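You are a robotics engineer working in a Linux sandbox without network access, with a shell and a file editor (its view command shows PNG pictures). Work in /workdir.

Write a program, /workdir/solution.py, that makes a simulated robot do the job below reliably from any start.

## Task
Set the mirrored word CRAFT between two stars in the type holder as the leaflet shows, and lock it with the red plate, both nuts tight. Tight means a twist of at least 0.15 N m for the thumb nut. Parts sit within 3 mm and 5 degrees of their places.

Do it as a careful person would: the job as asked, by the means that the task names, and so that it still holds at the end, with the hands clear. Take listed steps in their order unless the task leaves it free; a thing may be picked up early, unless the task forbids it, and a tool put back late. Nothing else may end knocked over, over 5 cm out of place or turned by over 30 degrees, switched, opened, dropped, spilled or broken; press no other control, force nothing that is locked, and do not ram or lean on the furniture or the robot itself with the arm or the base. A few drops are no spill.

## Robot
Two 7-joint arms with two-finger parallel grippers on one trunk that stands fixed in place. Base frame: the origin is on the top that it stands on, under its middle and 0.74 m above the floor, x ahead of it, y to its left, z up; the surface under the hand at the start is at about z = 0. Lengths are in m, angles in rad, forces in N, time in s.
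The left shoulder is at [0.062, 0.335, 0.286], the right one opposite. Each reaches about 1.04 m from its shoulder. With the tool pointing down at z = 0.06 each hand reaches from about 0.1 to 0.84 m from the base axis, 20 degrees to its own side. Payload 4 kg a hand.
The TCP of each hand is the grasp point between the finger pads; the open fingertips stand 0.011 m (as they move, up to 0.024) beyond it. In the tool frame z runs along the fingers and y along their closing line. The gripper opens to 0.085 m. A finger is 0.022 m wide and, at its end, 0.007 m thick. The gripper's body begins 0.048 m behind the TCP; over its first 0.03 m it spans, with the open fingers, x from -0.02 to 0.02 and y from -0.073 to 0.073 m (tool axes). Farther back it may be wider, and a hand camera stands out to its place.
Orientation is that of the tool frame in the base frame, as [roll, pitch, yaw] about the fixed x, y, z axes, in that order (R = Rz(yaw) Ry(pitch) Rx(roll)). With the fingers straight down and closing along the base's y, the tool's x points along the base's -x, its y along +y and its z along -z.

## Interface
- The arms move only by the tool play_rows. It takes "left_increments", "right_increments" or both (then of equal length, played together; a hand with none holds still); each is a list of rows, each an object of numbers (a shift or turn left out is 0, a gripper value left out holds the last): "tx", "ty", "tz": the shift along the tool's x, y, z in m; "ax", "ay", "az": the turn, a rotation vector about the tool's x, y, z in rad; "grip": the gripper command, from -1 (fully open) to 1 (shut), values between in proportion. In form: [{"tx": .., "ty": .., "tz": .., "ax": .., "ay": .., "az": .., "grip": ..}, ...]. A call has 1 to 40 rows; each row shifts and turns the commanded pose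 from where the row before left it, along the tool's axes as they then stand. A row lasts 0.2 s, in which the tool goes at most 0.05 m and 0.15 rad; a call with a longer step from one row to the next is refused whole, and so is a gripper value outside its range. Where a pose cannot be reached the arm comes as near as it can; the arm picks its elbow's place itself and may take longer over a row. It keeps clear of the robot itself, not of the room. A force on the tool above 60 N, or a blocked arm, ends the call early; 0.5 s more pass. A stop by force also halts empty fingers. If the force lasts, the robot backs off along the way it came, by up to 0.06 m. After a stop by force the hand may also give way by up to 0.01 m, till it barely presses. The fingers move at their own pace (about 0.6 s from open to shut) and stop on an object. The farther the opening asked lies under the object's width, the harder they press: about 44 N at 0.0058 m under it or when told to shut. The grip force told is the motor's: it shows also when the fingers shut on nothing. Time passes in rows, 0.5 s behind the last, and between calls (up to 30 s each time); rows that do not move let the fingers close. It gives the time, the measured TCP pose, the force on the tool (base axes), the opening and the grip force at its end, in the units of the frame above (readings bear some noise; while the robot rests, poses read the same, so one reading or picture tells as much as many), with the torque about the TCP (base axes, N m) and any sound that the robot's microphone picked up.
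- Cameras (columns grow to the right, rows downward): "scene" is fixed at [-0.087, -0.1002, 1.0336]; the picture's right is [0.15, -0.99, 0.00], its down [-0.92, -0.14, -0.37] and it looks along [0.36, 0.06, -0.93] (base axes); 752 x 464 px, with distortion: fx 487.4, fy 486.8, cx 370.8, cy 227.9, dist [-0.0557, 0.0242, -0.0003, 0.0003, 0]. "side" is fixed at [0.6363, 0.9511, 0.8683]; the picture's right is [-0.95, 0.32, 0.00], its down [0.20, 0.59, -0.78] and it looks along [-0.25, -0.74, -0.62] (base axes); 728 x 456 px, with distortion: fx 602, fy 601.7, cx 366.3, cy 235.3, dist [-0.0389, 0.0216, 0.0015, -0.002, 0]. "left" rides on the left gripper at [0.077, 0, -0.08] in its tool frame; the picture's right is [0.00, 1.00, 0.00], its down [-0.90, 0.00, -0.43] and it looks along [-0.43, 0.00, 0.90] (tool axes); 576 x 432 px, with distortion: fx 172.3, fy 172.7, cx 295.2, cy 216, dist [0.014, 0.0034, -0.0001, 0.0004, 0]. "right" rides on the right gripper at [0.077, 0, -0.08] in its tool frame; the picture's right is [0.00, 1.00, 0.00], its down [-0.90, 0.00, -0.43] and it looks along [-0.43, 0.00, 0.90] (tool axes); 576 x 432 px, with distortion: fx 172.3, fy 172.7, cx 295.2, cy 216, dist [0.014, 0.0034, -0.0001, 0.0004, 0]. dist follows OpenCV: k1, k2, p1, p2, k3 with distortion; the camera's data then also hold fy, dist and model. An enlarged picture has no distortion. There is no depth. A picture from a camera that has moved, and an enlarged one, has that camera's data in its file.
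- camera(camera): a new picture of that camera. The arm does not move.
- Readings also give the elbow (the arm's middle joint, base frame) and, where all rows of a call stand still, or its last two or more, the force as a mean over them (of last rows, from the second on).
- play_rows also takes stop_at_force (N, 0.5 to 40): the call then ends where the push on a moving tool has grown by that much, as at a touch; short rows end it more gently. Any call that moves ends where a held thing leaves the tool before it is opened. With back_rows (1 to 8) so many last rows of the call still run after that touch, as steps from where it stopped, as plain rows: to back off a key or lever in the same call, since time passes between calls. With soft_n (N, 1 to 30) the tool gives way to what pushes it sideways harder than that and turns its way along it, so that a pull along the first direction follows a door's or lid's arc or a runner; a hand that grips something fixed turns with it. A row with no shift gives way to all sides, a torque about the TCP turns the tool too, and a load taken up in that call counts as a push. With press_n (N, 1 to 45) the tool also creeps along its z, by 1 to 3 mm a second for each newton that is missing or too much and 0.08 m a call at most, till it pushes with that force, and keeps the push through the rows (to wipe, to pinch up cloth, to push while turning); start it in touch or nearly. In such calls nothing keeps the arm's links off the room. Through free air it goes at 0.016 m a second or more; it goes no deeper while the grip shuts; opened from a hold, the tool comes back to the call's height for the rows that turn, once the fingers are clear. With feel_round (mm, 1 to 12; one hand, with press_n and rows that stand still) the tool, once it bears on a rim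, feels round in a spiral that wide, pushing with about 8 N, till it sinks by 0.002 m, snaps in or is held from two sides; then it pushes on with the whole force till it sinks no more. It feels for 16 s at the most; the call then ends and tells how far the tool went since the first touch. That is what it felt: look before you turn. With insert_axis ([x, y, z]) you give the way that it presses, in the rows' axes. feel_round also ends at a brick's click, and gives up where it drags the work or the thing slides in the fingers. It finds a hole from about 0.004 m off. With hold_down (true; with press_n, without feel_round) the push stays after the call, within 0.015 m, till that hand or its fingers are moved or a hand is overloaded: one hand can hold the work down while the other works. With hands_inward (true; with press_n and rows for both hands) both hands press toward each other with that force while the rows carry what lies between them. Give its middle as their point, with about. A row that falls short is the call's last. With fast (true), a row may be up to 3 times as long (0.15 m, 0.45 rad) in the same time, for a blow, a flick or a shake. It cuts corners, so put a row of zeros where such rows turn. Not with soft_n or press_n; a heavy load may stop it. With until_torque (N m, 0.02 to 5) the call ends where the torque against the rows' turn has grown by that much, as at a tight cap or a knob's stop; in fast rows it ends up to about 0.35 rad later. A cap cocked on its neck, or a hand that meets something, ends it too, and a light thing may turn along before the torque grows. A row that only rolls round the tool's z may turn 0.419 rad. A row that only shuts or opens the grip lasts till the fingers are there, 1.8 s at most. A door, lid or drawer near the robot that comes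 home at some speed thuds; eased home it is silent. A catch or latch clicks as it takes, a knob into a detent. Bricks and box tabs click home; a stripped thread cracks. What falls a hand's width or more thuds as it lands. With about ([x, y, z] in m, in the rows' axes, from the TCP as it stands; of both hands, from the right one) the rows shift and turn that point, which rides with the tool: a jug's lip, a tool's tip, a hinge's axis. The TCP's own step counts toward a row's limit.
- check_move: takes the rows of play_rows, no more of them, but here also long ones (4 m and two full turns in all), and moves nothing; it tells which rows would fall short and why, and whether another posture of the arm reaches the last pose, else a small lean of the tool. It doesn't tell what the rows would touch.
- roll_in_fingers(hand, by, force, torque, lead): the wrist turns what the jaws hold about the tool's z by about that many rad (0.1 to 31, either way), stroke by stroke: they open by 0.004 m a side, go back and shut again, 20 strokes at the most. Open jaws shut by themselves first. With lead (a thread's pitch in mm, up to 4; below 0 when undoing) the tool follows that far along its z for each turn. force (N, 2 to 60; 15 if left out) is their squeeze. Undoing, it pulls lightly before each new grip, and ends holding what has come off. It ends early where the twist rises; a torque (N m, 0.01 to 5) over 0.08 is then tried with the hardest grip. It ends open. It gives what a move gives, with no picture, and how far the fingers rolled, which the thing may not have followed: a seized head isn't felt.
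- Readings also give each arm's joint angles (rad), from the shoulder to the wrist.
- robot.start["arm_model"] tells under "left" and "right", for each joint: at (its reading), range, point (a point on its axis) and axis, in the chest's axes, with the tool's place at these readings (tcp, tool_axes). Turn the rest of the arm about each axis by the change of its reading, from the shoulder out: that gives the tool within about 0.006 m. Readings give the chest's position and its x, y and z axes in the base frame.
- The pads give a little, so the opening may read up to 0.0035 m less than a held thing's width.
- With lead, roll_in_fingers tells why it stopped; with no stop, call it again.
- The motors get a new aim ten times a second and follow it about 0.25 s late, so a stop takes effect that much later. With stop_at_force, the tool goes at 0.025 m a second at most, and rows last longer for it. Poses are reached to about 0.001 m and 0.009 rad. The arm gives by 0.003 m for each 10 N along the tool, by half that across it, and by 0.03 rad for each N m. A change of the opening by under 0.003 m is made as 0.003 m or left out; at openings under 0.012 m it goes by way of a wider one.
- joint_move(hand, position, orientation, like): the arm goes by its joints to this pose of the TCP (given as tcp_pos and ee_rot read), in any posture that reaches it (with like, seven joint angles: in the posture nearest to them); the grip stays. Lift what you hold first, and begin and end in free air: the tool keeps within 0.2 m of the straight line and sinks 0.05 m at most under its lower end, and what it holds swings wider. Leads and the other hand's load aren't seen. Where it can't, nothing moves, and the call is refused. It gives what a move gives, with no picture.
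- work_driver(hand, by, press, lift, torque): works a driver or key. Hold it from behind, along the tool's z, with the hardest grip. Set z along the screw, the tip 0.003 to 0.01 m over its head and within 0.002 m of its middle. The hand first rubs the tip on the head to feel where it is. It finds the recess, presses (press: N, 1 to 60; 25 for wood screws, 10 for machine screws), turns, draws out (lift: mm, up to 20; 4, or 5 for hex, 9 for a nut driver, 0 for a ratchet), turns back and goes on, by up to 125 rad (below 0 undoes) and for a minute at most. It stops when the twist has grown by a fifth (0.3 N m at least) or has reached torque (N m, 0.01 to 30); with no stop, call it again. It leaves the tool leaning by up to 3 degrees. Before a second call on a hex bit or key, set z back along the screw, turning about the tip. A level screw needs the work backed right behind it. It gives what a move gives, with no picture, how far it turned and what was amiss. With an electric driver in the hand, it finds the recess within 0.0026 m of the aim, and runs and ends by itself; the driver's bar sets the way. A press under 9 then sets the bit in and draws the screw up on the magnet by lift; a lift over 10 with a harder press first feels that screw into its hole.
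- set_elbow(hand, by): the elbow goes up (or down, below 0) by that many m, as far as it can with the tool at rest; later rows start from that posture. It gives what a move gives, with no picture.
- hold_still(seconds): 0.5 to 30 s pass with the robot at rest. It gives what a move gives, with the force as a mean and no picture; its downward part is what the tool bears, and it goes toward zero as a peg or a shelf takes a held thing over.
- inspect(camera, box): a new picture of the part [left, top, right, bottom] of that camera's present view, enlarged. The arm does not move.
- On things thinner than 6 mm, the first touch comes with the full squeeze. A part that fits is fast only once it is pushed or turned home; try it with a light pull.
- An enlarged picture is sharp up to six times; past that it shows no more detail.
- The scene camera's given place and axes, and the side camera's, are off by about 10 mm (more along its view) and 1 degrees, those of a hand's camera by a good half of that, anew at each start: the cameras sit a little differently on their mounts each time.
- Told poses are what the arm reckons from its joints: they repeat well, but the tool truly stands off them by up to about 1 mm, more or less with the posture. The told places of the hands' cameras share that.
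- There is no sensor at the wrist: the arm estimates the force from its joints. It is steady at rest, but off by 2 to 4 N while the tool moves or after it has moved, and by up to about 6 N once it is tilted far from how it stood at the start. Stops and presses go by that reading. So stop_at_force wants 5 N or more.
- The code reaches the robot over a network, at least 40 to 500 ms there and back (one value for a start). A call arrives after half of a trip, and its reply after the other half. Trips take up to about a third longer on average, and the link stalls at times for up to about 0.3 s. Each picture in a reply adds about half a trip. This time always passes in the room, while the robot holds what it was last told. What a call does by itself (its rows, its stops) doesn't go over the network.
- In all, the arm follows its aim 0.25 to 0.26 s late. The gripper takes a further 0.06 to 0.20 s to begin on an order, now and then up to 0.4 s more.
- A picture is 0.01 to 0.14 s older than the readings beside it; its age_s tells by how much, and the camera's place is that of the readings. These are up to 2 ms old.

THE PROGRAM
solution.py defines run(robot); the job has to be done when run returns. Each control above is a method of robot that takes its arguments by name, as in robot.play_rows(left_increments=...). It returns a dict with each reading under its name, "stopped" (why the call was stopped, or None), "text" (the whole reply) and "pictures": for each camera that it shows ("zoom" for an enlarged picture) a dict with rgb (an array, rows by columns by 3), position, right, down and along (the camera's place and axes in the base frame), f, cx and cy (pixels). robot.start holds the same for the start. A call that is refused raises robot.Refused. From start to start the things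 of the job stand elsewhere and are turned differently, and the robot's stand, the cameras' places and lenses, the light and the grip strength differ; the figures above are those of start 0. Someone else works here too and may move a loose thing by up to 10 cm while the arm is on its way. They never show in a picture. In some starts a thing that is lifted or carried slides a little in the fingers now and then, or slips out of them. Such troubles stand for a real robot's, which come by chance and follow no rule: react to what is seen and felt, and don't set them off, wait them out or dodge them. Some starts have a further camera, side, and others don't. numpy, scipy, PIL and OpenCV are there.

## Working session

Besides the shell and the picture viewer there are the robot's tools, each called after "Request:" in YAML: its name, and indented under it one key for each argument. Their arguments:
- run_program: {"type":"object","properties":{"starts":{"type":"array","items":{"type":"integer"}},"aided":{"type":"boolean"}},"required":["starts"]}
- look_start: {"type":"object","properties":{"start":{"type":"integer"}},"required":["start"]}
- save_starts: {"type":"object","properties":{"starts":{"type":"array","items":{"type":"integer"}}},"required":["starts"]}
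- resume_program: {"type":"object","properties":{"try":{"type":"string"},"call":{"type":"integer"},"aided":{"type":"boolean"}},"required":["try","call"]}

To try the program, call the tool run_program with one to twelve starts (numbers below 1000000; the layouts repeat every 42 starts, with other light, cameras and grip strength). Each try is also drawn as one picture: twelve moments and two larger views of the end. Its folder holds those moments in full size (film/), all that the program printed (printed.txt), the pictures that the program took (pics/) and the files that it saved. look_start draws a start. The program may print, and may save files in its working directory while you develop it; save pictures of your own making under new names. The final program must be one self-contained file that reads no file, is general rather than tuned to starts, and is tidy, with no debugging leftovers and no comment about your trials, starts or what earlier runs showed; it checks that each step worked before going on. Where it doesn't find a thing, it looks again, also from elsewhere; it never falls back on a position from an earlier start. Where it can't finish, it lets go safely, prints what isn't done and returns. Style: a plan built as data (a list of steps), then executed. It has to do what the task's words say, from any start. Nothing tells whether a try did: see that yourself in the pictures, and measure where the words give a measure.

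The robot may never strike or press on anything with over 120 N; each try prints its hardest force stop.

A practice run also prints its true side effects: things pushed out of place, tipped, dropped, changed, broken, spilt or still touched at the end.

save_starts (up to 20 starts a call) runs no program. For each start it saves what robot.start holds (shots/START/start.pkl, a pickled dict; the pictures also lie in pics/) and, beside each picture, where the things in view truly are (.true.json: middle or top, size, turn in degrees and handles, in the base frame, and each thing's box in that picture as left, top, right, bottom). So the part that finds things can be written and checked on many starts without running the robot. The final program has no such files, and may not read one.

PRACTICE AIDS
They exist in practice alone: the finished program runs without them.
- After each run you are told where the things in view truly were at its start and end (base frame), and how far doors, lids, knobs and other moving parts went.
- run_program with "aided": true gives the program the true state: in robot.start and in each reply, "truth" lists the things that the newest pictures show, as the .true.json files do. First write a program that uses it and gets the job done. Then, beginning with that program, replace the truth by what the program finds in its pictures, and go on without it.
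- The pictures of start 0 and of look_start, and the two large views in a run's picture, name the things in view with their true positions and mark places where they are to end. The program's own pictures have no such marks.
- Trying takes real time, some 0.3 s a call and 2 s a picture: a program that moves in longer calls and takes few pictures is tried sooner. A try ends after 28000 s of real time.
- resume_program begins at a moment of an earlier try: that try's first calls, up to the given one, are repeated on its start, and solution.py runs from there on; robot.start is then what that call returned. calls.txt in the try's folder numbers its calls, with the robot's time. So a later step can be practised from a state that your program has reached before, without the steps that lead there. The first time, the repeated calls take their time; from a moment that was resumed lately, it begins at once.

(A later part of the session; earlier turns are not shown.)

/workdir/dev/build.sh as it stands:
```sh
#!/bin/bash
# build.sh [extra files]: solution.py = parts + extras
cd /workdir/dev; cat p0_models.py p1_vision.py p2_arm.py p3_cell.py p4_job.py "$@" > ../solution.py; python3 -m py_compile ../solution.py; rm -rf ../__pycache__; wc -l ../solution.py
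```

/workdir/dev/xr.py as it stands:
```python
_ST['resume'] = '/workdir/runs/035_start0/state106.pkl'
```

```bash
cd /workdir/dev; sed -n 1,340p p4_job.py
```

```text
# ---------------------------------------------------------------- handling things

ATTEMPTS = 10           # for each step
HOVER = 0.05            # how high the underside of a load travels over the table
TOUCH = 8               # the force (N) that ends a guarded move
TIGHT = 0.16            # the twist (N m) that a nut has to resist
FINGER_ROOM = 0.012     # how much wider than a thing the fingers come down round it
LEANS = np.radians([0, 8, 16, 24, 32, 40, 48, 56, -8, -16, -24, -32, -40])
ROUND_NUT = 0.033       # the opening at which the fingers swing freely round a nut
UPRIGHT_REACH = 0.706   # how far from its shoulder a hand can work while it points straight down
RETRIES = [shift(x * MM, y * MM) for x, y in ((0, 0), (0, 0), (0, 0.8), (0, -0.8), (0.8, 0), (-0.8, 0))]
LOOSELY = (0.0008, 0.0008, 0.001, 0.012, 0.012, 0.012)
CLOSELY = (0.0005, 0.0004, 0.001, 0.008, 0.008, 0.008)


@dataclass
class Grip:
    """A way to hold a thing."""
    pose: np.ndarray    # of the tool, in the thing's frame
    width: float
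    final: bool         # whether the thing can be put in its place from this grip
    cost: float


def grip_at(width, tips, yaw, lean, final, along=0, aside=0):
    """A grip with the lowest corner of the fingertips at a given height (mm) on the thing."""
    height = tips + 8 * np.cos(lean) + 11 * abs(np.sin(lean))
    pose = tool_pose(along * MM, aside * MM, height * MM, yaw, lean) @ shift(z=0.008 - fingertip(width * MM))
    return Grip(pose, width * MM, final, 2 * abs(lean) + 3 * (not final) + tips / 3 + abs(along) / 100)


def grips_for(model):
    """The grips on a thing that stands upright."""
    if model is PLATE:
        rail = (PLATE_WIDTH - WINDOW_WIDTH) / 2
        return [grip_at(PLATE_WIDTH - 2 * abs(aside), tips, yaw, lean, lean < 0.3 and not aside, along, aside)
                for yaw in (0, np.pi) for lean in LEANS[:4] for tips in (1.2, 3.2) for along in (0, -25, 25, -50, 50)
                for aside in (0, (PLATE_WIDTH - rail) / 2, (rail - PLATE_WIDTH) / 2)]
    if model is NUT:
        return [grip_at(NUT_WIDTH, 3, yaw, lean, lean == 0) for yaw in np.arange(24) * np.pi / 12 for lean in LEANS]
    width = BLOCK_WIDTH[model.name]
    clear_of_neighbour = (22 - width) / 2 + 1
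    return ([grip_at(BLOCK_BODY, 12, yaw, 0, True, clear_of_neighbour) for yaw in (0, np.pi)]
            + [grip_at(width if k % 2 else BLOCK_BODY, 11, k * np.pi / 2, lean, False)
               for k in range(4) for lean in LEANS])


def resting(model, pose):
    """The pose, turned as it is, with the thing's lowest corner on the table at the origin."""
    pose = shift(*-pose[:3, 3]) @ pose
    return raised(pose, -min(solid.at(pose).corners()[:, 2].min() for solid in model.shape()))


def rightings(model, grip):
    """The poses in which a thing can be set down from a grip with the hand off the table, the most upright first."""
    ideal = np.clip(np.arctan2(grip.pose[2, 0], 0.01 - grip.pose[2, 2]), LEANS.min(), LEANS.max())
    balls = hand_balls(grip.width)
    for lean in sorted({ideal, *LEANS}, key=lambda lean: abs(lean - ideal)):
        pose = resting(model, tool_pose(0, 0, 0, 0, lean) @ inverse(grip.pose))
        if (carry(pose @ grip.pose, balls[:, :3])[:, 2] - balls[:, 3]).min() > 0.001:
            yield pose


def pinch(points):
    """How pads that close along y, with their tips at the origin, meet the points: middle, width and firmness."""
    x, y, z = points[(np.abs(points[:, 0]) < 0.0125) & (points[:, 2] < 0.0015)].T
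    on_pad = (np.abs(x) < 0.0095) & (z < -0.0015) & (z > -0.024)
    if not on_pad.any():
        return 0, 0, 0
    contacts = [np.c_[x, z][on_pad & (side * y > (side * y).max() - 0.0008)] for side in (-1, 1)]
    count = min(map(len, contacts))
    facing = count and np.linalg.norm(contacts[0].mean(0) - contacts[1].mean(0)) < 0.25 * np.ptp(y)
    return (y.min() + y.max()) / 2, np.ptp(y), np.sqrt(count) * facing


def any_grips(thing):
    """The grips on a thing however it lies: wherever two opposite faces or edges of it meet the pads."""
    shape = [solid.at(thing.pose) for solid in thing.model.shape()]
    bodies = [shape] + [[rail] for rail in shape if rail.half.max() > 0.1]
    normals = {tuple(axis.round(6)) for solid in shape for axis in solid.pose[:3, :3].T}
    lines = {(np.arctan2(-x, y), slope) for x, y, z in normals for slope in (0, np.arcsin(z))
             if abs(slope) < 0.65 and abs(z) < 0.95}
    for points in (np.vstack([solid.surface(0.002) for solid in body]) for body in bodies):
        for (yaw, slope), flip, lean in product(lines, (0, np.pi), LEANS):
            frame = shift(*points.mean(0)) @ turn(z=yaw) @ turn(x=slope) @ tool_pose(0, 0, 0, flip, lean)
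            local = carry(inverse(frame), points)
            for along, depth in product(np.arange(-12, 13, 4) * MM, np.arange(-9, 10, 2) * MM):
                middle, width, firmness = pinch(local - (along, 0, depth))
                if firmness > 2 and width + FINGER_ROOM < FULL_OPENING:
                    tool = frame @ shift(along, middle, depth - fingertip(width))
                    yield Grip(inverse(thing.pose) @ tool, width, False, 0.5 * abs(lean) + abs(slope) + 12 / firmness)


def hovering(tool, height=HOVER):
    """The pose drawn back along the fingers till it is about that much higher."""
    return tool @ shift(z=-height / max(-tool[2, 2], 0.7))


def overviews(cell, tool, model):
    """Poses, turned like the tool, from which the holder is in view past a load of that kind."""
    middle = upright(cell.one(HOLDER).pose, 0.14)
    lean = cell.arms[0].posture(tool)[4]
    level = tool_pose(*middle[:3, 3], heading(tool @ DOWN))
    offsets = [shift(y=side * 0.065) for side in (-1, 1)] if model is PLATE else [shift(-0.042)]
    return [level @ offset @ turn(y=lean) for offset in offsets]


def best_overview(cell, arm, tool, model, obstacles, balls):
    return min(((arm.strain([pose], obstacles, balls), pose) for pose in overviews(cell, tool, model)),
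               key=first)


def picking_strain(cell, arm, thing, pose, grip, ignore=()):
    """How awkward it is to come down round the thing at that pose, close on it and lift it."""
    tool = pose @ grip.pose
    obstacles = cell.obstacles(arm, [thing, *ignore], other_parked=True) + [(TABLE_TOP, 0.001)]
    balls = np.vstack([hand_balls(grip.width + FINGER_ROOM), hand_balls(grip.width)])
    strain = arm.strain([hovering(tool, height) for height in (0, HOVER / 4, HOVER / 2, HOVER)], obstacles, balls)
    if strain == np.inf:
        return strain
    return max(strain, arm.strain([hovering(tool)], obstacles, arm.balls(grip.width, thing, inverse(grip.pose))))


def placing_strain(cell, arm, thing, grip, seat):
    tool = cell.one(HOLDER).pose @ seat @ grip.pose
    obstacles = cell.obstacles(arm, cell.things, other_parked=True)
    balls = arm.balls(grip.width, thing, inverse(grip.pose))
    return (arm.strain([tool, raised(tool, HOVER)], obstacles, balls)
            + 0.5 * best_overview(cell, arm, tool, thing.model, obstacles, balls)[0])


def placings(cell, thing, seats):
    """(cost, arm, grip, seat) for each arm and final grip with which the thing can be brought to one of the seats."""
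    for arm in cell.arms:
        strains = {}
        for grip in (grip for grip in grips_for(thing.model) if grip.final):
            tools = [tuple((seat @ grip.pose).round(4).flat) for seat in seats]
            strains.update((tool, placing_strain(cell, arm, thing, grip, seat))
                           for tool, seat in zip(tools, seats) if tool not in strains)
            strain, seat = min(zip(map(strains.get, tools), seats), key=first)
            if strain < np.inf:
                yield strain + grip.cost + 0.6 * (arm is not cell.active), arm, grip, seat


def free_spots(cell, arm, thing, grip):
    """(cost, pose) for clear places on the table where the arm can set the thing down, the nearest first."""
    solids = solids_of(other for other in cell.things if other is not thing) + TRUNK
    outline, room = load_balls(thing.model.solids[0])[:, :3], 0.035 if thing.model is PLATE else 0.06
    places = [shift(x, y) for x in np.arange(0.18, 0.64, 0.03) for y in np.arange(-0.27, 0.28, 0.03)]
    places = sorted((place for place in places if distance(place, solids) > room), key=lambda place: apart(place, thing.pose))
    for lying, place, yaw in product(rightings(thing.model, grip), places, np.arange(8) * np.pi / 4):
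        pose = place @ turn(z=yaw) @ lying
        if min(solid.distance(carry(pose, outline)).min() for solid in solids) > room:
            strain = picking_strain(cell, arm, thing, pose, grip)
            if strain < np.inf:
                yield strain + 3 * apart(place, thing.pose) + 4 * tilt(lying), pose


def best_rescue(cell, thing, ignore=()):
    """(cost, thing, arm, grip) for the best way to take up a fallen thing so that it can be stood up."""
    nearby = [solid for solid in solids_of(other for other in cell.things if other not in (thing, *ignore))
              if distance(thing.pose, [solid]) < 0.1]
    options = []
    for grip in any_grips(thing):
        balls = hand_balls(grip.width + FINGER_ROOM)
        centres = carry(thing.pose @ grip.pose, balls[:, :3])
        if all((solid.distance(centres) > balls[:, 3]).all() for solid in (TABLE_TOP, *nearby)):
            cost = grip.cost + 4 * tilt(next(rightings(thing.model, grip), DOWN))
            options += [(cost + 0.6 * (arm is not cell.active), arm, grip) for arm in cell.arms]
    best = np.inf, thing, None, None
    for cost, arm, grip in sorted(options, key=first):
        if cost < best[0]:
            cost += picking_strain(cell, arm, thing, thing.pose, grip, ignore)
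            best = min(best, (cost, thing, arm, grip), key=first)
    return best


def choose(cell, model, seats):
    """The best way on for a loose thing of this kind: (thing, arm, grip, goal).

    The goal is one of the seats, or, if the grip is not a final one, a spot from where a final one works.
    """
    def direct(thing, pose):
        return min(((cost + picking_strain(cell, arm, thing, pose, grip), thing, arm, grip, seat)
                    for cost, arm, grip, seat in finals), key=first)

    def by_way_of_spot(cost, thing, arm, grip):
        spots = islice(free_spots(cell, arm, thing, grip), 400) if cost < np.inf else ()
        ways = ((cost + strain + direct(thing, pose)[0], thing, arm, replace(grip, final=False), pose)
                for strain, pose in spots)
        return min(islice((way for way in ways if way[0] < np.inf), 30), key=first, default=(np.inf,))

    things = cell.loose(model)
    finals = list(placings(cell, things[0], seats))
    if not finals:
        raise Setback(f"no hand can reach the place of the {model.name}")
    best = min((direct(thing, thing.pose) for thing in things), key=first)
    if best[0] == np.inf:
        picks = sorted(((picking_strain(cell, arm, thing, thing.pose, grip) + grip.cost, thing, arm, grip)
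                        for thing in things for arm in cell.arms for grip in grips_for(model)), key=first)
        best = next((way for way in (by_way_of_spot(*pick) for pick in picks[:4]) if way[0] < np.inf), best)
    if best[0] == np.inf:
        cell.shift_away(things[0])
        raise Setback(f"no way is found to bring the {model.name} to its place")
    return best[1:]


def approach(cell, arm, thing, grip):
    """Hover over the thing and measure it; tells whether it lies as it was thought to."""
    expected = thing.pose
    arm.grip(grip.width + FINGER_ROOM)
    arm.travel(hovering(expected @ grip.pose))
    if thing.model is PLATE:
        cell.measure_plate(arm)
    else:
        found = cell.recognise(arm, expected, expected=thing)
        if found.model is not thing.model:
            cell.lose(thing)
            raise arm.failure(arm.pose, f"does not see the {thing.model.name} where it was")
        thing.pose = found.pose if thing.model is not NUT else shift(*found.pose[:3, 3] - expected[:3, 3]) @ expected
    return near(thing.pose, expected, 0.015, 0.2)


def descend(arm, tool, name):
    """Bring the open fingers down round a thing."""
    if apart(arm.pose, hovering(tool)) > 0.03:
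        arm.travel(hovering(tool))
    arm.straight(hovering(tool, 0.024))
    arm.settle(hovering(tool, 0.024), LOOSELY)
    if arm.straight(tool, 0.004, stop_at_force=TOUCH) and not near(arm.pose, tool, 0.002, 0.03):
        raise arm.failure(tool, f"met something on its way down to the {name}")


def take(cell, arm, thing, grip):
    try:
        descend(arm, thing.pose @ grip.pose, thing.model.name)
        arm.grip(0)
        if not (0.003 if thing.fallen else grip.width - 0.0045) < arm.opening < grip.width + 0.003:
            raise arm.failure(arm.pose, f"did not close its fingers on the {thing.model.name}")
    except Setback:
        cell.lose(thing)
        raise
    hold = inverse(arm.pose) @ thing.pose
    arm.load, arm.hold = thing, shift(y=-(hold @ grip.pose)[1, 3]) @ hold
    top = hovering(arm.aim)
    if thing.fallen or thing.model is PLATE:
        arm.straight(raised(arm.aim, 0.014), 0.01)
    arm.straight(top, 0.01)


def release(arm):
    arm.load = None
    arm.grip(min(arm.opening + FINGER_ROOM, FULL_OPENING))
    arm.straight(hovering(arm.aim))


def put_down(cell, arm, pose):
    """Set the load down on the table; if it cannot be stood up, how it comes to lie has to be seen anew."""
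    thing, tool = arm.load, pose @ inverse(arm.hold)
    arm.travel(hovering(tool))
    if not arm.straight(raised(tool, 0.008), 0.004, stop_at_force=TOUCH):
        arm.straight(raised(tool, -0.002), 0.001, stop_at_force=TOUCH)
    if tilt(pose) > 0.45:
        cell.lose(thing)
    thing.pose, thing.fallen = upright(thing.pose, 0), False
    release(arm)


def put_aside(cell, arm):
    load = arm.load
    places = islice(free_spots(cell, arm, load, Grip(inverse(arm.hold), arm.opening, False, 0)), 100)
    right_here = shift(*load.pose[:2, 3]) @ resting(load.model, load.pose)
    put_down(cell, arm, min(places, key=first, default=(0, right_here))[1])


def fetch(cell, model, seats):
    """Get a thing of this kind into a grip from which it can be seated.  Gives the arm and the seat."""
    for _ in range(6):
        thing, arm, grip, goal = choose(cell, model, seats)
        cell.use(arm)
        if approach(cell, arm, thing, grip):
            take(cell, arm, thing, grip)
            if grip.final:
                return arm, goal
            put_down(cell, arm, goal)
    raise Setback(f"the {model.name} cannot be got hold of")


def view_holder(cell, arm, tool):
    """Measure the holder from over it, with the tool turned about as given."""
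    for _ in range(3):
        balls = arm.balls(arm.opening, arm.load, arm.hold)
        arm.travel(best_overview(cell, arm, tool, arm.load and arm.load.model, cell.obstacles(arm), balls)[1])
        if cell.measure_holder(arm):
            return
        if not cell.survey(lambda: cell.all(HOLDER), cell.viewpoints([arm])):
            break
    raise Setback("the holder is no longer where it was")


def lower_onto(cell, arm, seat, mouth):
    """Bring the load down into its seat; mouth is how high over that it is still free.  Gives the height left."""
    def goal(height):
        return raised(cell.one(HOLDER).pose @ seat @ inverse(arm.hold), height)

    above = HOVER - seat[2, 3]
    arm.travel(goal(above))
    arm.settle(goal(above), LOOSELY)
    if not arm.straight(goal(mouth), 0.004, stop_at_force=TOUCH):
        arm.settle(goal(mouth), CLOSELY)
        if arm.straight(goal(0), 0.0015, stop_at_force=TOUCH):      # a first touch may be a mere graze
            arm.straight(goal(0), 0.0015, stop_at_force=TOUCH)
    return arm.pose[2, 3] - goal(0)[2, 3]


def leave_seated(cell, arm, seat):
    """Let the load go in its seat."""
    thing = arm.load
    thing.seat, thing.pose = seat, cell.one(HOLDER).pose @ seat
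    release(arm)
    return thing


def sits_well(thing, seat):
    miss = np.abs(step_between(seat, thing.seat))
    return thing.in_sight and miss[:2].max() < 0.002 and miss[5] < 0.07


def stud_reach(cell, holder):
    """How far out an arm has to reach for the farther stud of a holder at that pose."""
    return max(min(apart(holder @ nut_seat(end, 0), shift(*arm.shoulder)) for arm in cell.arms) for end in (-1, 1))


def handier_place(cell):
    """If a stud is too far out for an upright hand: a clear place for the holder, close by, where it is not."""
    holder = cell.one(HOLDER)
    if holder and stud_reach(cell, holder.pose) > UPRIGHT_REACH + 0.006:
        solids = solids_of(thing for thing in cell.things if thing is not holder and thing.seat is None)
```

```bash
cd /workdir/dev; sed -n 341,700p p4_job.py; cat hook.py
```

```text
        for length, angle in product((0.015, 0.025, 0.035, 0.042), np.arange(24) * np.pi / 12):
            pose = shift(length * np.cos(angle), length * np.sin(angle)) @ holder.pose
            outline = np.vstack([solid.at(pose).surface(0.01) for solid in HOLDER.solids])
            if stud_reach(cell, pose) < UPRIGHT_REACH and min(s.distance(outline).min() for s in solids) > 0.01:
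                return pose
    return None


def nut_seat(end, height):
    return shift(end * STUD_X * MM, 0, height * MM)


def turning_tool(cell, end, height, yaw):
    """The tool's pose round a nut whose underside is at that height (mm) on its stud."""
    return cell.one(HOLDER).pose @ nut_seat(end, height) @ grip_at(NUT_WIDTH, 3.5, yaw, 0, True).pose


def turning_options(cell, end):
    """(cost, arm, yaw, swing) for each range in which a wrist can swing to and fro over the stud."""
    yaws, balls = np.arange(24) * np.pi / 12, hand_balls(0.04)
    for arm in cell.arms:
        obstacles = cell.obstacles(arm, cell.seated() + cell.all(HOLDER), other_parked=True)
        tools = [turning_tool(cell, end, PLATE_TOP, yaw) for yaw in yaws]
        strains = np.array([arm.strain([tool, raised(tool, HOVER)], obstacles, balls) for tool in tools])
        for start, steps in product(range(len(yaws)), (10, 8, 6, 4)):
            spin = arm.posture(tools[start - steps // 2])[3]
            cost = strains[start - np.arange(steps + 1)].max() + 0.2 * abs(spin) - 0.15 * steps
            if cost < np.inf:
                yield cost + 0.6 * (arm is not cell.active), arm, yaws[start], yaws[steps]


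# ---------------------------------------------------------------- the steps

def block_seat(index):
    """Where a block belongs: the row starts at the holder's free end."""
    widths = [BLOCK_WIDTH[glyph] for glyph in WORD[::-1]]
    play = (SLOT_ROOM - sum(widths)) / 2 if index == len(WORD) - 1 else 0
    return shift((sum(widths[:index]) + widths[index] / 2 + play - SLOT_ROOM / 2) * MM, 0, SLOT_FLOOR * MM)


def locate_leaflet(cell):
    """The leaflet and the wall behind it are what the arms have to keep clear of."""
    for arm in cell.arms:
        arm.straight(raised(arm.pose, SURVEY_HEIGHT - arm.pose[2, 3]), 0.03)
        arm.untwist()
    for bearing in (None, 0.2, -0.1, -0.4):
        for arm in cell.arms if bearing else ():
            arm.travel(arm.pose_at([0.4, bearing * arm.outward, SURVEY_HEIGHT, 0, 0.3, 0]))
        score, pose = max(map(cell.find_leaflet, cell.all_views()), key=first)
        if score > 0.42:
            return cell.note(LEAFLET, pose)
    raise Setback("the leaflet cannot be found")


def locate_parts(cell):
    """Look round, first from over the place of work, till all the parts are known."""
    let_go(cell)
    for model in cell.missing():
        if model in cell.lost and model.tint:
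            cell.seek(model)
    arm, poses = cell.views_round(cell.active.pose, 0.22) if cell.active else (None, [])
    viewpoints = chain(((arm, pose) for pose in poses[-1:]), cell.viewpoints(cell.arms))
    cell.fresh = cell.survey(lambda: not cell.missing(), viewpoints)
    if not cell.fresh:
        cell.things = [thing for thing in cell.things if thing.model not in SMALL or thing.seat is not None
                       or len(cell.all(thing.model)) <= NEEDED[thing.model]]        # one too many may be misread
        cell.lost.update({model: shift(0.4) for model in cell.missing() if model not in cell.lost})
        raise Setback("not to be seen: " + ", ".join(model.name for model in cell.missing()))


def stand_up(cell):
    """Take up a thing that has fallen over or onto something, and stand it on a clear spot."""
    fallen = [thing for thing in cell.things if thing.fallen]
    cost, thing, arm, grip = min((best_rescue(cell, thing) for thing in fallen), key=first)
    if cost == np.inf:
        neighbours = [other for other in cell.things if other.model in set(SMALL) & set(NEEDED) and not other.fallen
                      and (other.seat is None or not plate_on(cell)) and distance(other.pose, thing.solids()) < 0.05]
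        if neighbours and best_rescue(cell, thing, neighbours)[0] < np.inf:
            return cell.shift_away(min(neighbours, key=lambda other: apart(other.pose, thing.pose)))
        cell.lose(thing)
        raise Setback(f"the fingers cannot get at the fallen {thing.model.name}")
    cell.use(arm)
    arm.grip(grip.width + FINGER_ROOM)
    arm.travel(hovering(thing.pose @ grip.pose))
    take(cell, arm, thing, grip)
    put_aside(cell, arm)


def draw_holder_near(cell):
    """Slide the holder over the table, held by its flanks."""
    holder, place = cell.one(HOLDER), handier_place(cell)
    grips = [grip_at(HOLDER_WIDTH, 6, yaw, 0, True, along) for yaw in (0, np.pi) for along in (0, -40, 40, -80, 80)]
    cost, arm, grip = min(((sum(picking_strain(cell, arm, holder, pose, grip, cell.seated()) for pose in (holder.pose, place))
                            + grip.cost, arm, grip) for arm in cell.arms for grip in grips), key=first)
    if cost == np.inf:
        raise Setback("there is no way to take hold of the holder")
    slide = place @ inverse(holder.pose)
    cell.use(arm)
    arm.grip(grip.width + FINGER_ROOM)
    view_holder(cell, arm, holder.pose @ grip.pose)
    descend(arm, cell.one(HOLDER).pose @ grip.pose, "holder")
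    arm.grip(0)
    start = arm.pose
    arm.straight(slide @ arm.aim, 0.003, stop_at_force=3 * TOUCH)
    cell.note(HOLDER, shift(*(arm.pose - start)[:2, 3]) @ cell.one(HOLDER).pose)
    release(arm)
    view_holder(cell, arm, arm.pose)


def set_block(cell, index):
    model, seat = BLOCKS[WORD[::-1][index]], block_seat(index)
    arm, _ = fetch(cell, model, [seat])
    half = BLOCK_WIDTH[model.name] / 2 * MM
    for offset in RETRIES:
        view_holder(cell, arm, cell.one(HOLDER).pose @ seat @ inverse(arm.hold))
        cell.measure_load(arm)
        row_end = max([-SLOT_ROOM / 2 * MM] + [thing.seat[0, 3] + thing.model.solids[0].half[0] for thing in cell.seated()])
        play = min(0.002, (SLOT_ROOM / 2 * MM - row_end) / 2 - half)
        entry = shift(row_end + play + half - seat[0, 3], 0, 0.0005) @ seat
        left = lower_onto(cell, arm, offset @ entry, (HOLDER_TOP - SLOT_FLOOR + 2) * MM)
        if left < 0.004:
            break
        arm.straight(raised(arm.pose, 0.03))
    else:
        raise Setback(f"block {model.name} does not go into the slot")
    if index < len(WORD) - 1:
        slide = cell.one(HOLDER).pose[:3, 0] * (seat[0, 3] - entry[0, 3] - 0.0003)
        arm.straight(shift(*slide) @ raised(arm.aim, max(arm.pose[2, 3] - arm.aim[2, 3], 0)), 0.001, stop_at_force=TOUCH)
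    block = leave_seated(cell, arm, seat)
    view_holder(cell, arm, arm.pose)
    if not sits_well(block, seat):
        cell.lose(block)
        raise Setback(f"block {model.name} does not sit in its place")


def lay_plate(cell):
    seats = [shift(z=HOLDER_TOP * MM) @ turn(z=yaw) for yaw in (0, np.pi)]
    arm, seat = fetch(cell, PLATE, seats)
    for offset in RETRIES:
        view_holder(cell, arm, cell.one(HOLDER).pose @ seat @ inverse(arm.hold))
        cell.measure_load(arm)
        if lower_onto(cell, arm, offset @ seat, (STUD_TOP - HOLDER_TOP + 4) * MM) < 0.003:
            break
        arm.straight(raised(arm.pose, 0.03))
    else:
        raise Setback("the plate does not go down over the studs")
    leave_seated(cell, arm, seat)
    view_holder(cell, arm, arm.pose)


def start_nut(cell, end):
    """Set a nut on its stud.  It has to stop on the thread, which it slides over if it is upside down."""
    seats = [nut_seat(end, THREAD_TOP - 4) @ turn(z=yaw) for yaw in np.arange(12) * np.pi / 6]
    arm, seat = fetch(cell, NUT, seats)
    for offset in RETRIES:
        view_holder(cell, arm, cell.one(HOLDER).pose @ seat @ inverse(arm.hold))
        cell.measure_load(arm)
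        left = lower_onto(cell, arm, offset @ seat, (STUD_TOP - THREAD_TOP + 6.5) * MM)
        if left < 0.0065:
            break
        arm.straight(raised(arm.pose, 0.03))
    else:
        raise Setback("the nut does not go onto the stud")
    if left < 0.002:
        arm.hold = NUT.turned_over(arm.hold)
        raise Setback("the nut is upside down")
    leave_seated(cell, arm, nut_seat(end, THREAD_TOP))


def tighten_nut(cell, end):
    """Run the nut down with a light grip till it resists, then turn it with the full squeeze till the fingers slip."""
    nut = nut_on(cell, end)
    _, arm, yaw, swing = min(turning_options(cell, end), key=first, default=[None] * 4)
    if arm is None:
        raise Setback("there is no room to turn the nut")

    def tool(yaw, drop=0.0):
        return turning_tool(cell, end, nut.seat[2, 3] / MM - drop, yaw)

    def swing_wrist(start, stop, drop=0.0):
        shares = np.linspace(0, 1, int(abs(stop - start) / 0.35) + 2)
        if arm.play([tool(start + (stop - start) * share, drop * share) for share in shares]):
            raise Setback("the wrist is hindered from turning the nut")
        nut.seat = raised(nut.seat, -drop * MM)

    cell.use(arm)
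    arm.grip(ROUND_NUT)
    view_holder(cell, arm, tool(yaw))
    if nut.seat[2, 3] >= THREAD_TOP * MM and not nut.in_sight:
        cell.lose(nut)
        raise Setback("the nut is not on its stud")
    descend(arm, tool(yaw), "nut")
    while (way_down := nut.seat[2, 3] / MM - PLATE_TOP) > 0.2:
        arm.grip((NUT_WIDTH - 1.8) * MM)
        if arm.opening < (NUT_WIDTH - 1.3) * MM:
            raise Setback("the nut is not between the fingers")
        swing_wrist(yaw, yaw - swing, min(PITCH * swing / (2 * np.pi), way_down))
        arm.grip(ROUND_NUT)
        swing_wrist(yaw - swing, yaw)
    for _ in range(int(25 / swing)):
        reply = arm.call("roll_in_fingers", hand=arm.side, by=swing - 0.2, torque=TIGHT, lead=PITCH)
        swing_wrist(yaw - step_between(tool(yaw), arm.pose)[5], yaw)
        if "torque asked" in (reply["stopped"] or ""):
            break
    else:
        raise Setback("the nut does not get tight")
    arm.grip(0)
    arm.straight(tool(yaw - 1))
    arm.grip(ROUND_NUT)
    arm.straight(raised(arm.aim, 0.02))
    arm.grip(0.012)
    arm.straight(raised(arm.aim, -0.016), 0.002, stop_at_force=6)
    underside = arm.pose[2, 3] - fingertip(arm.opening) - NUT_TOP * MM
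    arm.straight(raised(arm.aim, 0.04))
    if underside > (PLATE_TOP + 2) * MM:
        nut.seat[2, 3] = underside
        raise Setback("the nut is stuck above the plate")
    nut.tight = True


def let_go(cell):
    """Get the fingers up and empty; a load is set down on a clear spot."""
    for arm in cell.arms:
        if not arm.load and arm.opening < 0.06 and arm.pose[2, 3] < 0.08:
            arm.grip(arm.opening + FINGER_ROOM)
        if arm.pose[2, 3] < 0.08:
            arm.straight(hovering(arm.pose, 0.085 - arm.pose[2, 3]))
        if arm.load:
            put_aside(cell, arm)


def stand_clear(cell):
    let_go(cell)
    for arm in sorted(cell.arms, key=lambda arm: arm is not cell.active):
        cell.park(arm)


def leaflet_known(cell):
    return cell.one(LEAFLET)


def parts_known(cell):
    return cell.fresh and not cell.missing()


def all_upright(cell):
    return not any(thing.fallen for thing in cell.things)


def holder_handy(cell):
    return handier_place(cell) is None


def block_set(cell, index):
    return sum(thing.model.name in BLOCKS for thing in cell.seated()) > index


def plate_on(cell):
    return any(thing.model is PLATE for thing in cell.seated())


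def nut_on(cell, end):
    return next((thing for thing in cell.seated() if thing.model is NUT and end * thing.seat[0, 3] > 0), None)


def nut_tight(cell, end):
    return nut_on(cell, end) and nut_on(cell, end).tight


def hands_clear(cell):
    return all(not arm.load and cell.is_parked(arm) for arm in cell.arms)


@dataclass(frozen=True)
class Step:
    title: str
    action: Callable
    holds: Callable         # whether what the step is for is, or still is, the case
    arguments: tuple = ()


PLAN = [
    Step("find the leaflet", locate_leaflet, leaflet_known),
    Step("find the parts", locate_parts, parts_known),
    Step("stand up what has fallen", stand_up, all_upright),
    Step("draw the holder within reach", draw_holder_near, holder_handy),
    *(Step(f"set block {index + 1}, {glyph}", set_block, block_set, (index,)) for index, glyph in enumerate(WORD[::-1])),
    Step("lay the plate on", lay_plate, plate_on),
    Step("put a nut on the stud at the free end", start_nut, nut_on, (-1,)),
    Step("tighten the nut at the free end", tighten_nut, nut_tight, (-1,)),
    Step("put a nut on the stud at the handle", start_nut, nut_on, (1,)),
    Step("tighten the nut at the handle", tighten_nut, nut_tight, (1,)),
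    Step("take the hands away", stand_clear, hands_clear),
]


def undone(cell):
    return [step for step in PLAN if not step.holds(cell, *step.arguments)]


def carry_out(cell, step):
    """Try a step; tells whether it ran without a setback."""
    try:
        step.action(cell, *step.arguments)
    except Setback as setback:
        print(f"Setback in '{step.title}': {setback}")
        cell.fresh = False
        return False
    print(f"Done: {step.title}")
    return True


def run(robot):
    """Always do the first step of the plan that does not hold, so that what comes undone is done again."""
    cell, tries = Cell(robot), Counter()
    while (steps := undone(cell)) and tries[steps[0]] < ATTEMPTS:
        tries[steps[0]] += 0.25 if carry_out(cell, steps[0]) else 1
    if steps:
        any(carry_out(cell, PLAN[-1]) for _ in range(3))
        print("Not done:", "; ".join(step.title for step in undone(cell)))


# ---- development hooks (not part of the final program)
import pickle as _pk, time as _tm, traceback as _tb, builtins as _bi
np.set_printoptions(precision=2, suppress=True, linewidth=200)
_LOG, _TXT = [], []
_ST = dict(t=0.0, pic=0, call=0)
def dbg(*a):
    _TXT.append('[%3d %3d %5.1f] ' % (_ST['call'], _ST['pic'], _ST['t']) + ' '.join(str(x) for x in a))
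def print(*a):
    dbg('>>', *a); _bi.print(*a)
def _p(p): return '(%.1f %.1f %.1f|%.1f)' % (*(p[:3, 3] * 1000), np.degrees(heading(p)))
def _s(a, b): return '[%.2f %.2f %.2f|%.1f %.1f %.1f]' % tuple(step_between(a, b) * 1000)
class _Rec:
    def __init__(s, r): s.r = r; s.start = r.start; s.Refused = r.Refused
    def __getattr__(s, n):
        def f(**k):
            try: rep = getattr(s.r, n)(**k)
            except s.r.Refused as e:
                _LOG.append((n, k, e.args)); dbg('REFUSED', n, e); raise
            _ST['call'] += 1; _ST['t'] = rep.get('time', _ST['t']); _ST['pic'] += bool(rep.get('pictures'))
            if rep.get('truth'): _ST['truth'] = rep['truth'] if isinstance(rep['truth'], list) else rep['truth'].get('things')
            c = dict(rep); c['pictures'] = {a: {x: y for x, y in b.items() if x != 'rgb'} for a, b in (rep.get('pictures') or {}).items()}
            _LOG.append((n, k, c))
            if n == 'check_move':
                if 'every row' not in rep['text']: dbg('check', rep['text'][:300].replace('\n', ' '))
            elif rep.get('stopped'): dbg('STOP', rep['stopped'])
            for line in rep['text'].splitlines():
                if 'sound' in line or 'heard' in line: dbg('SOUND', line)
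            if n == 'roll_in_fingers': dbg('ROLL', {a: b for a, b in k.items()}, rep.get('fingers rolled'), rep.get('strokes'))
            return rep
        return f
def _wrap(o, n, after):
    f = getattr(o, n) if not isinstance(o, dict) else o[n]
    def g(*a, **k):
        t = _tm.time(); r = f(*a, **k); m = after(r, *a, **k)
        if m: dbg(n, m, '(%.1fs)' % (_tm.time() - t) if _tm.time() - t > 3 else '')
        return r
    o.__setitem__(n, g) if isinstance(o, dict) else setattr(o, n, g)
_G = globals()
import zlib as _zl
_FITS = []
_vi = View.__init__
def _vi2(s, *a): _vi(s, *a); s.idx = _ST['pic']
View.__init__ = _vi2
_fit0 = fit
def fit(views, edges, pose, spread, span=0.002):
    r = _fit0(views, edges, pose, spread, span)
    _FITS.append((_ST['call'], [(v.idx, v.pose, _zl.compress(v.clear.astype(np.uint8).tobytes())) for v in views], edges.astype(np.float32), pose, spread, span, r[0], r[1]))
    return r
_wrap(_G, 'search', lambda r, v, m, guess, *a, **k: None if _ST.get('quiet') else '%s %.2f %s' % (m.name, r[0], _p(r[1])))
_wrap(_G, 'fit', lambda r, v, e, p, *a, **k: None if _ST.get('quiet') else 'sup %.2f n %s %s d%s' % (r[1], [(len(m.found), len(m.sought)) for m in r[2]], _p(r[0]), _s(p, r[0])))
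_wrap(_G, 'spots', lambda r, v, m, *a: '%s %d' % (m.name, len(r)))
_wrap(_G, 'choose', lambda r, *a: '%s %s %s final %s q %s goal %s' % (r[0].model.name, _p(r[0].pose), r[1].side, r[2].final, r[1].posture(r[0].pose @ r[2].pose), _p(r[3])))
_wrap(_G, 'lower_onto', lambda r, c, a, s, m: 'left %.2f load in holder %s F %s' % (r * 1000, _s(c.one(HOLDER).pose @ s, a.load.pose), a.reading('wrist_force')))
_wrap(Cell, 'find_leaflet', lambda r, *a: '%.2f %s' % (r[0], _p(r[1])))
_rec0 = Cell.recognise
def _rec1(*a, **k):
    _ST['quiet'] = True
    n = len(_FITS)
    try: return _rec0(*a, **k)
    finally:
        _ST['quiet'] = False; dbg('  supports', sorted((round(float(f[-1]), 2) for f in _FITS[n:]), reverse=True))
Cell.recognise = _rec1
_wrap(Cell, 'recognise', lambda r, *a, **k: '%s %s' % (r.model.name, _p(r.pose)))
_wrap(Cell, 'calibrate', lambda r, c, a: '%s %s' % (a.side, _s(np.eye(4), a.correction)))
_wrap(Cell, 'measure_holder', lambda r, c, a: '%s %s seats %s' % (r, r and _p(c.one(HOLDER).pose), ' '.join(t.model.name + _p(t.seat) for t in c.seated())))
_wrap(Cell, 'measure_load', lambda r, c, a: 'hold %s w %.1f' % (_s(DOWN, a.hold), a.opening * 1000))
_wrap(Arm, 'travel', lambda r, a, g: '%s %s err %s j %s' % (a.side, _p(g @ DOWN), _s(g, a.pose), np.array(a.reading('joint angles'))))
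_wrap(Arm, 'straight', lambda r, a, g, *x, **k: '%s %s err %s F %s' % (r, _p(g @ DOWN), _s(g, a.pose), a.reading('wrist_force')))
_wrap(Arm, 'grip', lambda r, a, w: '%.1f -> %.1f' % (w * 1000, a.opening * 1000))
_wrap(Cell, 'scan', lambda r, c, a: 'KNOWN ' + ' '.join(t.model.name + _p(t.pose) for t in c.things))
_MODELS = {m.name: m for m in (*BLOCKS.values(), SPOT, HOLDER, PLATE, REST, NUT, LEAFLET)}
def _save(cell, k):
    things = [{**t.__dict__, 'model': t.model.name} for t in cell.things]
    arms = [{a: b for a, b in arm.__dict__.items() if a not in ('cell', 'column', 'load')} for arm in cell.arms]
    rest = {a: b for a, b in cell.__dict__.items() if a not in ('robot', 'arms', 'things', 'active', 'readings')}
    rest['lost'] = {a.name: b for a, b in cell.lost.items()}
    _pk.dump((things, arms, rest, cell.active and cell.active.side, cell.robot.start, {a: b for a, b in cell.readings.items() if a != 'pictures'}), open('state%d.pkl' % k, 'wb'))
    dbg('STEP', k, 'at call', _ST['call'])
def _load(cell, file):
    things, arms, rest, active, start, readings = _pk.load(open(file, 'rb'))
    cell.things = [Thing(**{**t, 'model': _MODELS[t['model']]}) for t in things]
    for arm, d in zip(cell.arms, arms): arm.__dict__.update(d)
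    cell.__dict__.update(rest); cell.readings.update(readings); cell.lost = {_MODELS[a]: b for a, b in cell.lost.items()}
    cell.active = next((a for a in cell.arms if a.side == active), None)
def _step(k, f):
    def g(cell, *a):
        if k not in _ST and not _ST.get('nosave'): _ST[k] = 1; _save(cell, k)
        return f(cell, *a)
    return g
PLAN = [replace(s, action=_step(k, s.action)) for k, s in enumerate(PLAN)]
_ci = Cell.__init__
def _ci2(cell, robot):
    _ci(cell, robot); _ST['cell'] = cell
    if _ST.get('resume'): _load(cell, _ST.pop('resume'))
Cell.__init__ = _ci2
_co = carry_out
def carry_out(cell, step):
    ok = _co(cell, step)
    if not ok and not any(a.load for a in cell.arms): _ST['sb'] = _ST.get('sb', 99) + 1; _save(cell, _ST['sb'])
    return ok
_SIL = []
_fs = fit_silhouette
def fit_silhouette(views, model, place, explained, solids):
    t = _tm.time(); r = _fs(views, model, place, explained, solids)
    _SIL.append((_ST['call'], [(v.idx, v.pose, _zl.compress(v.clear.astype(np.uint8).tobytes())) for v in views], model.name, place, [s.__dict__ for s in explained], [s.__dict__ for s in solids], r, _ST.get('truth')))
    c = carry(r[0], model.middle()[:3, 3]) * 1000
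    dbg('SIL', model.name, len(views), 'views merit %.2f' % r[1], 'centre', c, 'tilt %.0f' % np.degrees(tilt(r[0])), 'up', r[0][2, :3], '(%.1fs)' % (_tm.time() - t))
    T = sorted(_ST.get('truth', []), key=lambda t: np.linalg.norm(np.array(t['centre']) * 1000 - c))
    if T: dbg('   truth', T[0]['name'], np.array(T[0]['centre']) * 1000, 'tilt', T[0].get('tilt'), 'yaw', T[0].get('yaw'))
    return r
_wrap(_G, 'patches', lambda r, v, m, *a: '%s %s' % (m.name, ' '.join(_p(p) for p in r)))
_tk = take
def take(cell, arm, thing, grip):
    if thing.fallen or thing.model is PLATE: dbg('TAKE', thing.model.name, arm.side, 'w %.0f' % (grip.width * 1000), 'q', arm.posture(thing.pose @ grip.pose), 'cost %.1f strain %.1f residual %.0f' % (grip.cost, picking_strain(cell, arm, thing, thing.pose, grip), np.degrees(tilt(next(rightings(thing.model, grip), DOWN)))))
    return _tk(cell, arm, thing, grip)
_run = run
def run(robot):
    t = _tm.time(); rec = _Rec(robot)
    if _ST.get('resume'): rec.start = _pk.load(open(_ST['resume'], 'rb'))[4]
    try: _run(rec)
    except Exception: print(_tb.format_exc())
    finally:
        _bi.print('real time %.0f, sim %.0f, calls %d, pictures %d' % (_tm.time() - t, _ST['t'], _ST['call'], _ST['pic']))
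        open('dbg.txt', 'w').write('\n'.join(_TXT) + '\n'); _pk.dump((rec.start, _LOG), open('log.pkl', 'wb')); _pk.dump(_FITS, open('fits.pkl', 'wb')); _pk.dump(_SIL, open('sil.pkl', 'wb'))
```

```bash
cd /workdir/dev; cat d.sh; cat res.sh; cat ed.py; for s in 26 32 33 25; do echo == $s; cat ../runs/040_start$s/printed.txt | grep -v '^Done'; done
```

```text
#!/bin/bash
# d.sh run[_startS] from to [regex]
f=$(ls -d /workdir/runs/0*$1* | grep -E "runs/0*$1(_|$)" | head -1)/dbg.txt
awk -F'[][]' -v a=${2:-0} -v b=${3:-99999} '{split($2,x," "); if (x[1]>=a && x[1]<=b) print}' $f | grep -E "${4:-.}" | cut -c1-${W:-180}
#!/bin/bash
# res.sh run state [extra files]: build a program that goes on from that saved state of that run; prints the call number
d=$(ls -d /workdir/runs/0*$1* | grep -E "runs/0*$1(_|$)" | head -1); s=$2; shift; shift
echo "_ST['resume'] = '$d/state$s.pkl'" > /workdir/dev/xr.py
/workdir/dev/build.sh hook.py xr.py "$@"
c=$(grep "STEP $s " $d/dbg.txt | awk '{print $NF}'); own=$(grep "^\[" $d/dbg.txt | tail -1 | tr -d '[' | awk '{print $1}'); all=$(wc -l < $d/calls.txt)
echo "$(basename $d) call $((c + all - own))"
def sub(f,a,b,n=1):
    f='/workdir/dev/'+{'0':'p0_models.py','1':'p1_vision.py','2':'p2_arm.py','3':'p3_cell.py','4':'p4_job.py','h':'hook.py'}[str(f)]
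    s=open(f).read(); assert s.count(a)>=1,(f,a); open(f,'w').write(s.replace(a,b) if n==0 else s.replace(a,b,n))
def between(f,a,b,new):
    f='/workdir/dev/'+{'0':'p0_models.py','1':'p1_vision.py','2':'p2_arm.py','3':'p3_cell.py','4':'p4_job.py','h':'hook.py'}[str(f)]
    s=open(f).read(); i=s.index(a); j=s.index(b,i+1) if b else len(s); open(f,'w').write(s[:i]+new+s[j:])
== 26
Setback in 'set block 7, *': block T has left its place in the holder
Setback in 'set block 2, T': the T is no longer where it was
Setback in 'take the hands away': the right arm did not get where it was sent
Setback in 'find the parts': the right arm did not get where it was sent
real time 1689, sim 1167, calls 833, pictures 197
== 32
Setback in 'tighten the nut at the free end': the wrist is hindered from turning the nut
real time 1451, sim 1042, calls 554, pictures 126
== 33
Setback in 'put a nut on the stud at the free end': the left arm did not close its fingers on the nut
real time 1485, sim 1016, calls 617, pictures 131
== 25
Setback in 'find the parts': block * is no longer where it was
Setback in 'set block 3, F': the F slipped out of the fingers
Setback in 'set block 6, C': the C slipped out of the fingers
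Setback in 'set block 7, *': the * slipped out of the fingers
Setback in 'stand up what has fallen': the * slipped out of the fingers
Setback in 'stand up what has fallen': the * slipped out of the fingers
Setback in 'put a nut on the stud at the free end': the nut slipped out of the fingers
Setback in 'put a nut on the stud at the free end': the nut slipped out of the fingers
real time 1572, sim 1080, calls 830, pictures 207
```

```bash
cd /workdir/runs; grep -n -B8 -A6 'did not get where' 040_start26/dbg.txt | cut -c1-260; echo ======; grep -n -B14 -A4 'hindered' 040_start32/dbg.txt | cut -c1-260
```

```text
921-[821 196 1152.3] straight False (457.8 -23.0 73.5|56.9) err [-0.18 0.09 -0.18|-1.1 -0.5 -1.6] F [0.1, -1.0, -0.1] 
922-[822 196 1153.3] grip 12.0 -> 11.8 
923-[823 196 1155.6] STOP stopped in row 8 (right hand): the force on the tool changed by as much as was asked; the commanded pose now lies on the row's line, as far along as the tool got
924-[823 196 1155.6] straight True (457.8 -23.1 57.6|57.0) err [0.13 0.14 -4.59|0.5 -0.2 -0.8] F [-0.7, -1.0, 1.7] 
925-[824 196 1156.9] straight False (458.0 -23.1 102.2|57.0) err [-0.08 -0.31 0.20|-1.0 0.0 0.0] F [-1.1, -0.8, -1.5] 
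926-[824 196 1156.9] >> Done: tighten the nut at the handle
927-[824 196 1156.9] STEP 16 at call 824
928-[826 196 1159.5] STOP stopped in row 9 (right hand): the arm was blocked; the commanded pose is now the measured one
929:[826 196 1159.5] >> Setback in 'take the hands away': the right arm did not get where it was sent
930-[826 196 1159.5] STEP 101 at call 826
931-[828 196 1160.8] STOP stopped in row 2 (right hand): the arm was blocked (upper arm on something outside); the commanded pose is now the measured one
932:[828 196 1160.8] >> Setback in 'find the parts': the right arm did not get where it was sent
933-[828 196 1160.8] STEP 102 at call 828
934-[830 196 1163.3] travel right (422.4 -236.8 220.0|-45.8) err [-0.86 0.22 0.60|1.6 2.0 6.0] j [-0.47  0.42 -0.99  1.84  0.4   1.09 -1.47] 
935-[831 197 1163.3] find_leaflet 0.24 (602.4 -340.7 0.0|-171.7) 
936-[831 197 1163.3] spots small thing 2 
937-[831 197 1163.3] spots nut 0 
938-[831 197 1163.3] scan KNOWN leaflet(608.3 -355.8 0.0|-171.7) plate(559.4 -33.6 20.0|-5.9) plate rest(290.8 -134.8 0.0|179.9) *(615.9 -39.5 12.0|174.2) A(561.8 -34.2 12.0|174.2) F(581.4 -36.2 12.0|174.3) C(521.1 -30.0 12.0|173.8) K(710.6 -17.3 0.0|177.4) L(
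======
471-[361 113 538.6] fit sup 1.00 n [(0, 0), (24, 24), (0, 0)] (316.0 -42.1 12.0|84.0) d[0.14 0.01 0.00|0.0 0.0 1.4] 
472-[361 113 538.6] fit sup 1.00 n [(20, 20), (14, 14), (0, 0)] (312.2 -76.3 12.0|83.8) d[0.07 0.00 0.00|0.0 0.0 -0.8] 
473-[361 113 538.6] fit sup 0.93 n [(29, 30), (0, 0), (0, 0)] (307.8 -121.2 32.0|83.9) d[-0.25 -0.00 0.00|0.0 0.0 0.0] 
474-[361 113 538.6] fit sup 1.00 n [(22, 22), (22, 22), (0, 0)] (314.5 -59.5 12.0|83.9) d[0.13 0.01 0.00|0.0 0.0 0.3] 
475-[361 113 538.6] fit sup 1.00 n [(0, 0), (28, 28), (28, 28)] (322.7 17.4 12.0|83.7) d[0.03 0.07 0.00|0.0 0.0 -5.9] 
476-[361 113 538.6] fit sup 1.00 n [(0, 0), (43, 43), (10, 10)] (320.2 -1.9 12.0|83.6) d[0.08 0.03 0.00|0.0 0.0 0.6] 
477-[361 113 538.6] measure_holder True (318.6 -19.5 0.0|83.9) seats plate(0.0 0.0 20.0|180.0) *(56.2 0.2 12.0|0.1) A(-3.3 -0.1 12.0|-0.0) F(-22.8 0.2 12.0|0.0) *(-57.2 0.3 12.0|-0.2) nut(-102.2 -0.0 32.0|0.0) T(-40.2 -0.2 12.0|-0.0) C(37.2 -0.2 12.0|-0.2) R(1
478-[363 113 543.0] travel left (307.8 -120.9 109.3|8.9) err [-0.68 -0.05 0.12|5.6 -2.0 5.9] j [ 1.39  0.73  0.53  1.55 -0.42  0.98 -0.88] 
479-[364 113 544.3] straight False (307.8 -120.9 83.3|8.9) err [-0.18 -0.68 0.32|5.6 -2.0 -3.1] F [0.0, 0.8, 1.1] 
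480-[365 113 546.3] straight False (307.8 -120.9 59.3|8.9) err [-0.48 -0.72 0.12|5.6 -2.0 -3.1] F [1.0, 1.5, 0.6] 
481-[366 113 552.2] grip 22.2 -> 24.8 (9.3s)
482-[368 113 556.7] grip 33.0 -> 32.6 
483-[370 113 561.6] grip 22.2 -> 24.5 
484-[371 113 563.7] STOP stopped in row 4 (left hand): the held thing left the tool; the commanded pose is now the measured one
485:[371 113 563.7] >> Setback in 'tighten the nut at the free end': the wrist is hindered from turning the nut
486-[371 113 563.7] STEP 100 at call 371
487-[372 113 564.9] grip 35.5 -> 35.7 
488-[373 113 566.3] straight False (306.6 -121.3 85.0|-31.5) err [0.18 -0.31 -0.20|-0.0 2.0 -0.0] F [0.2, 0.6, 0.3] 
489-[375 113 568.3] travel left (253.3 -65.9 220.0|-45.8) err [-0.23 -0.15 0.00|0.6 7.0 5.0] j [ 1.42  0.4   0.43  1.68 -0.18  1.1  -0.13] 
```

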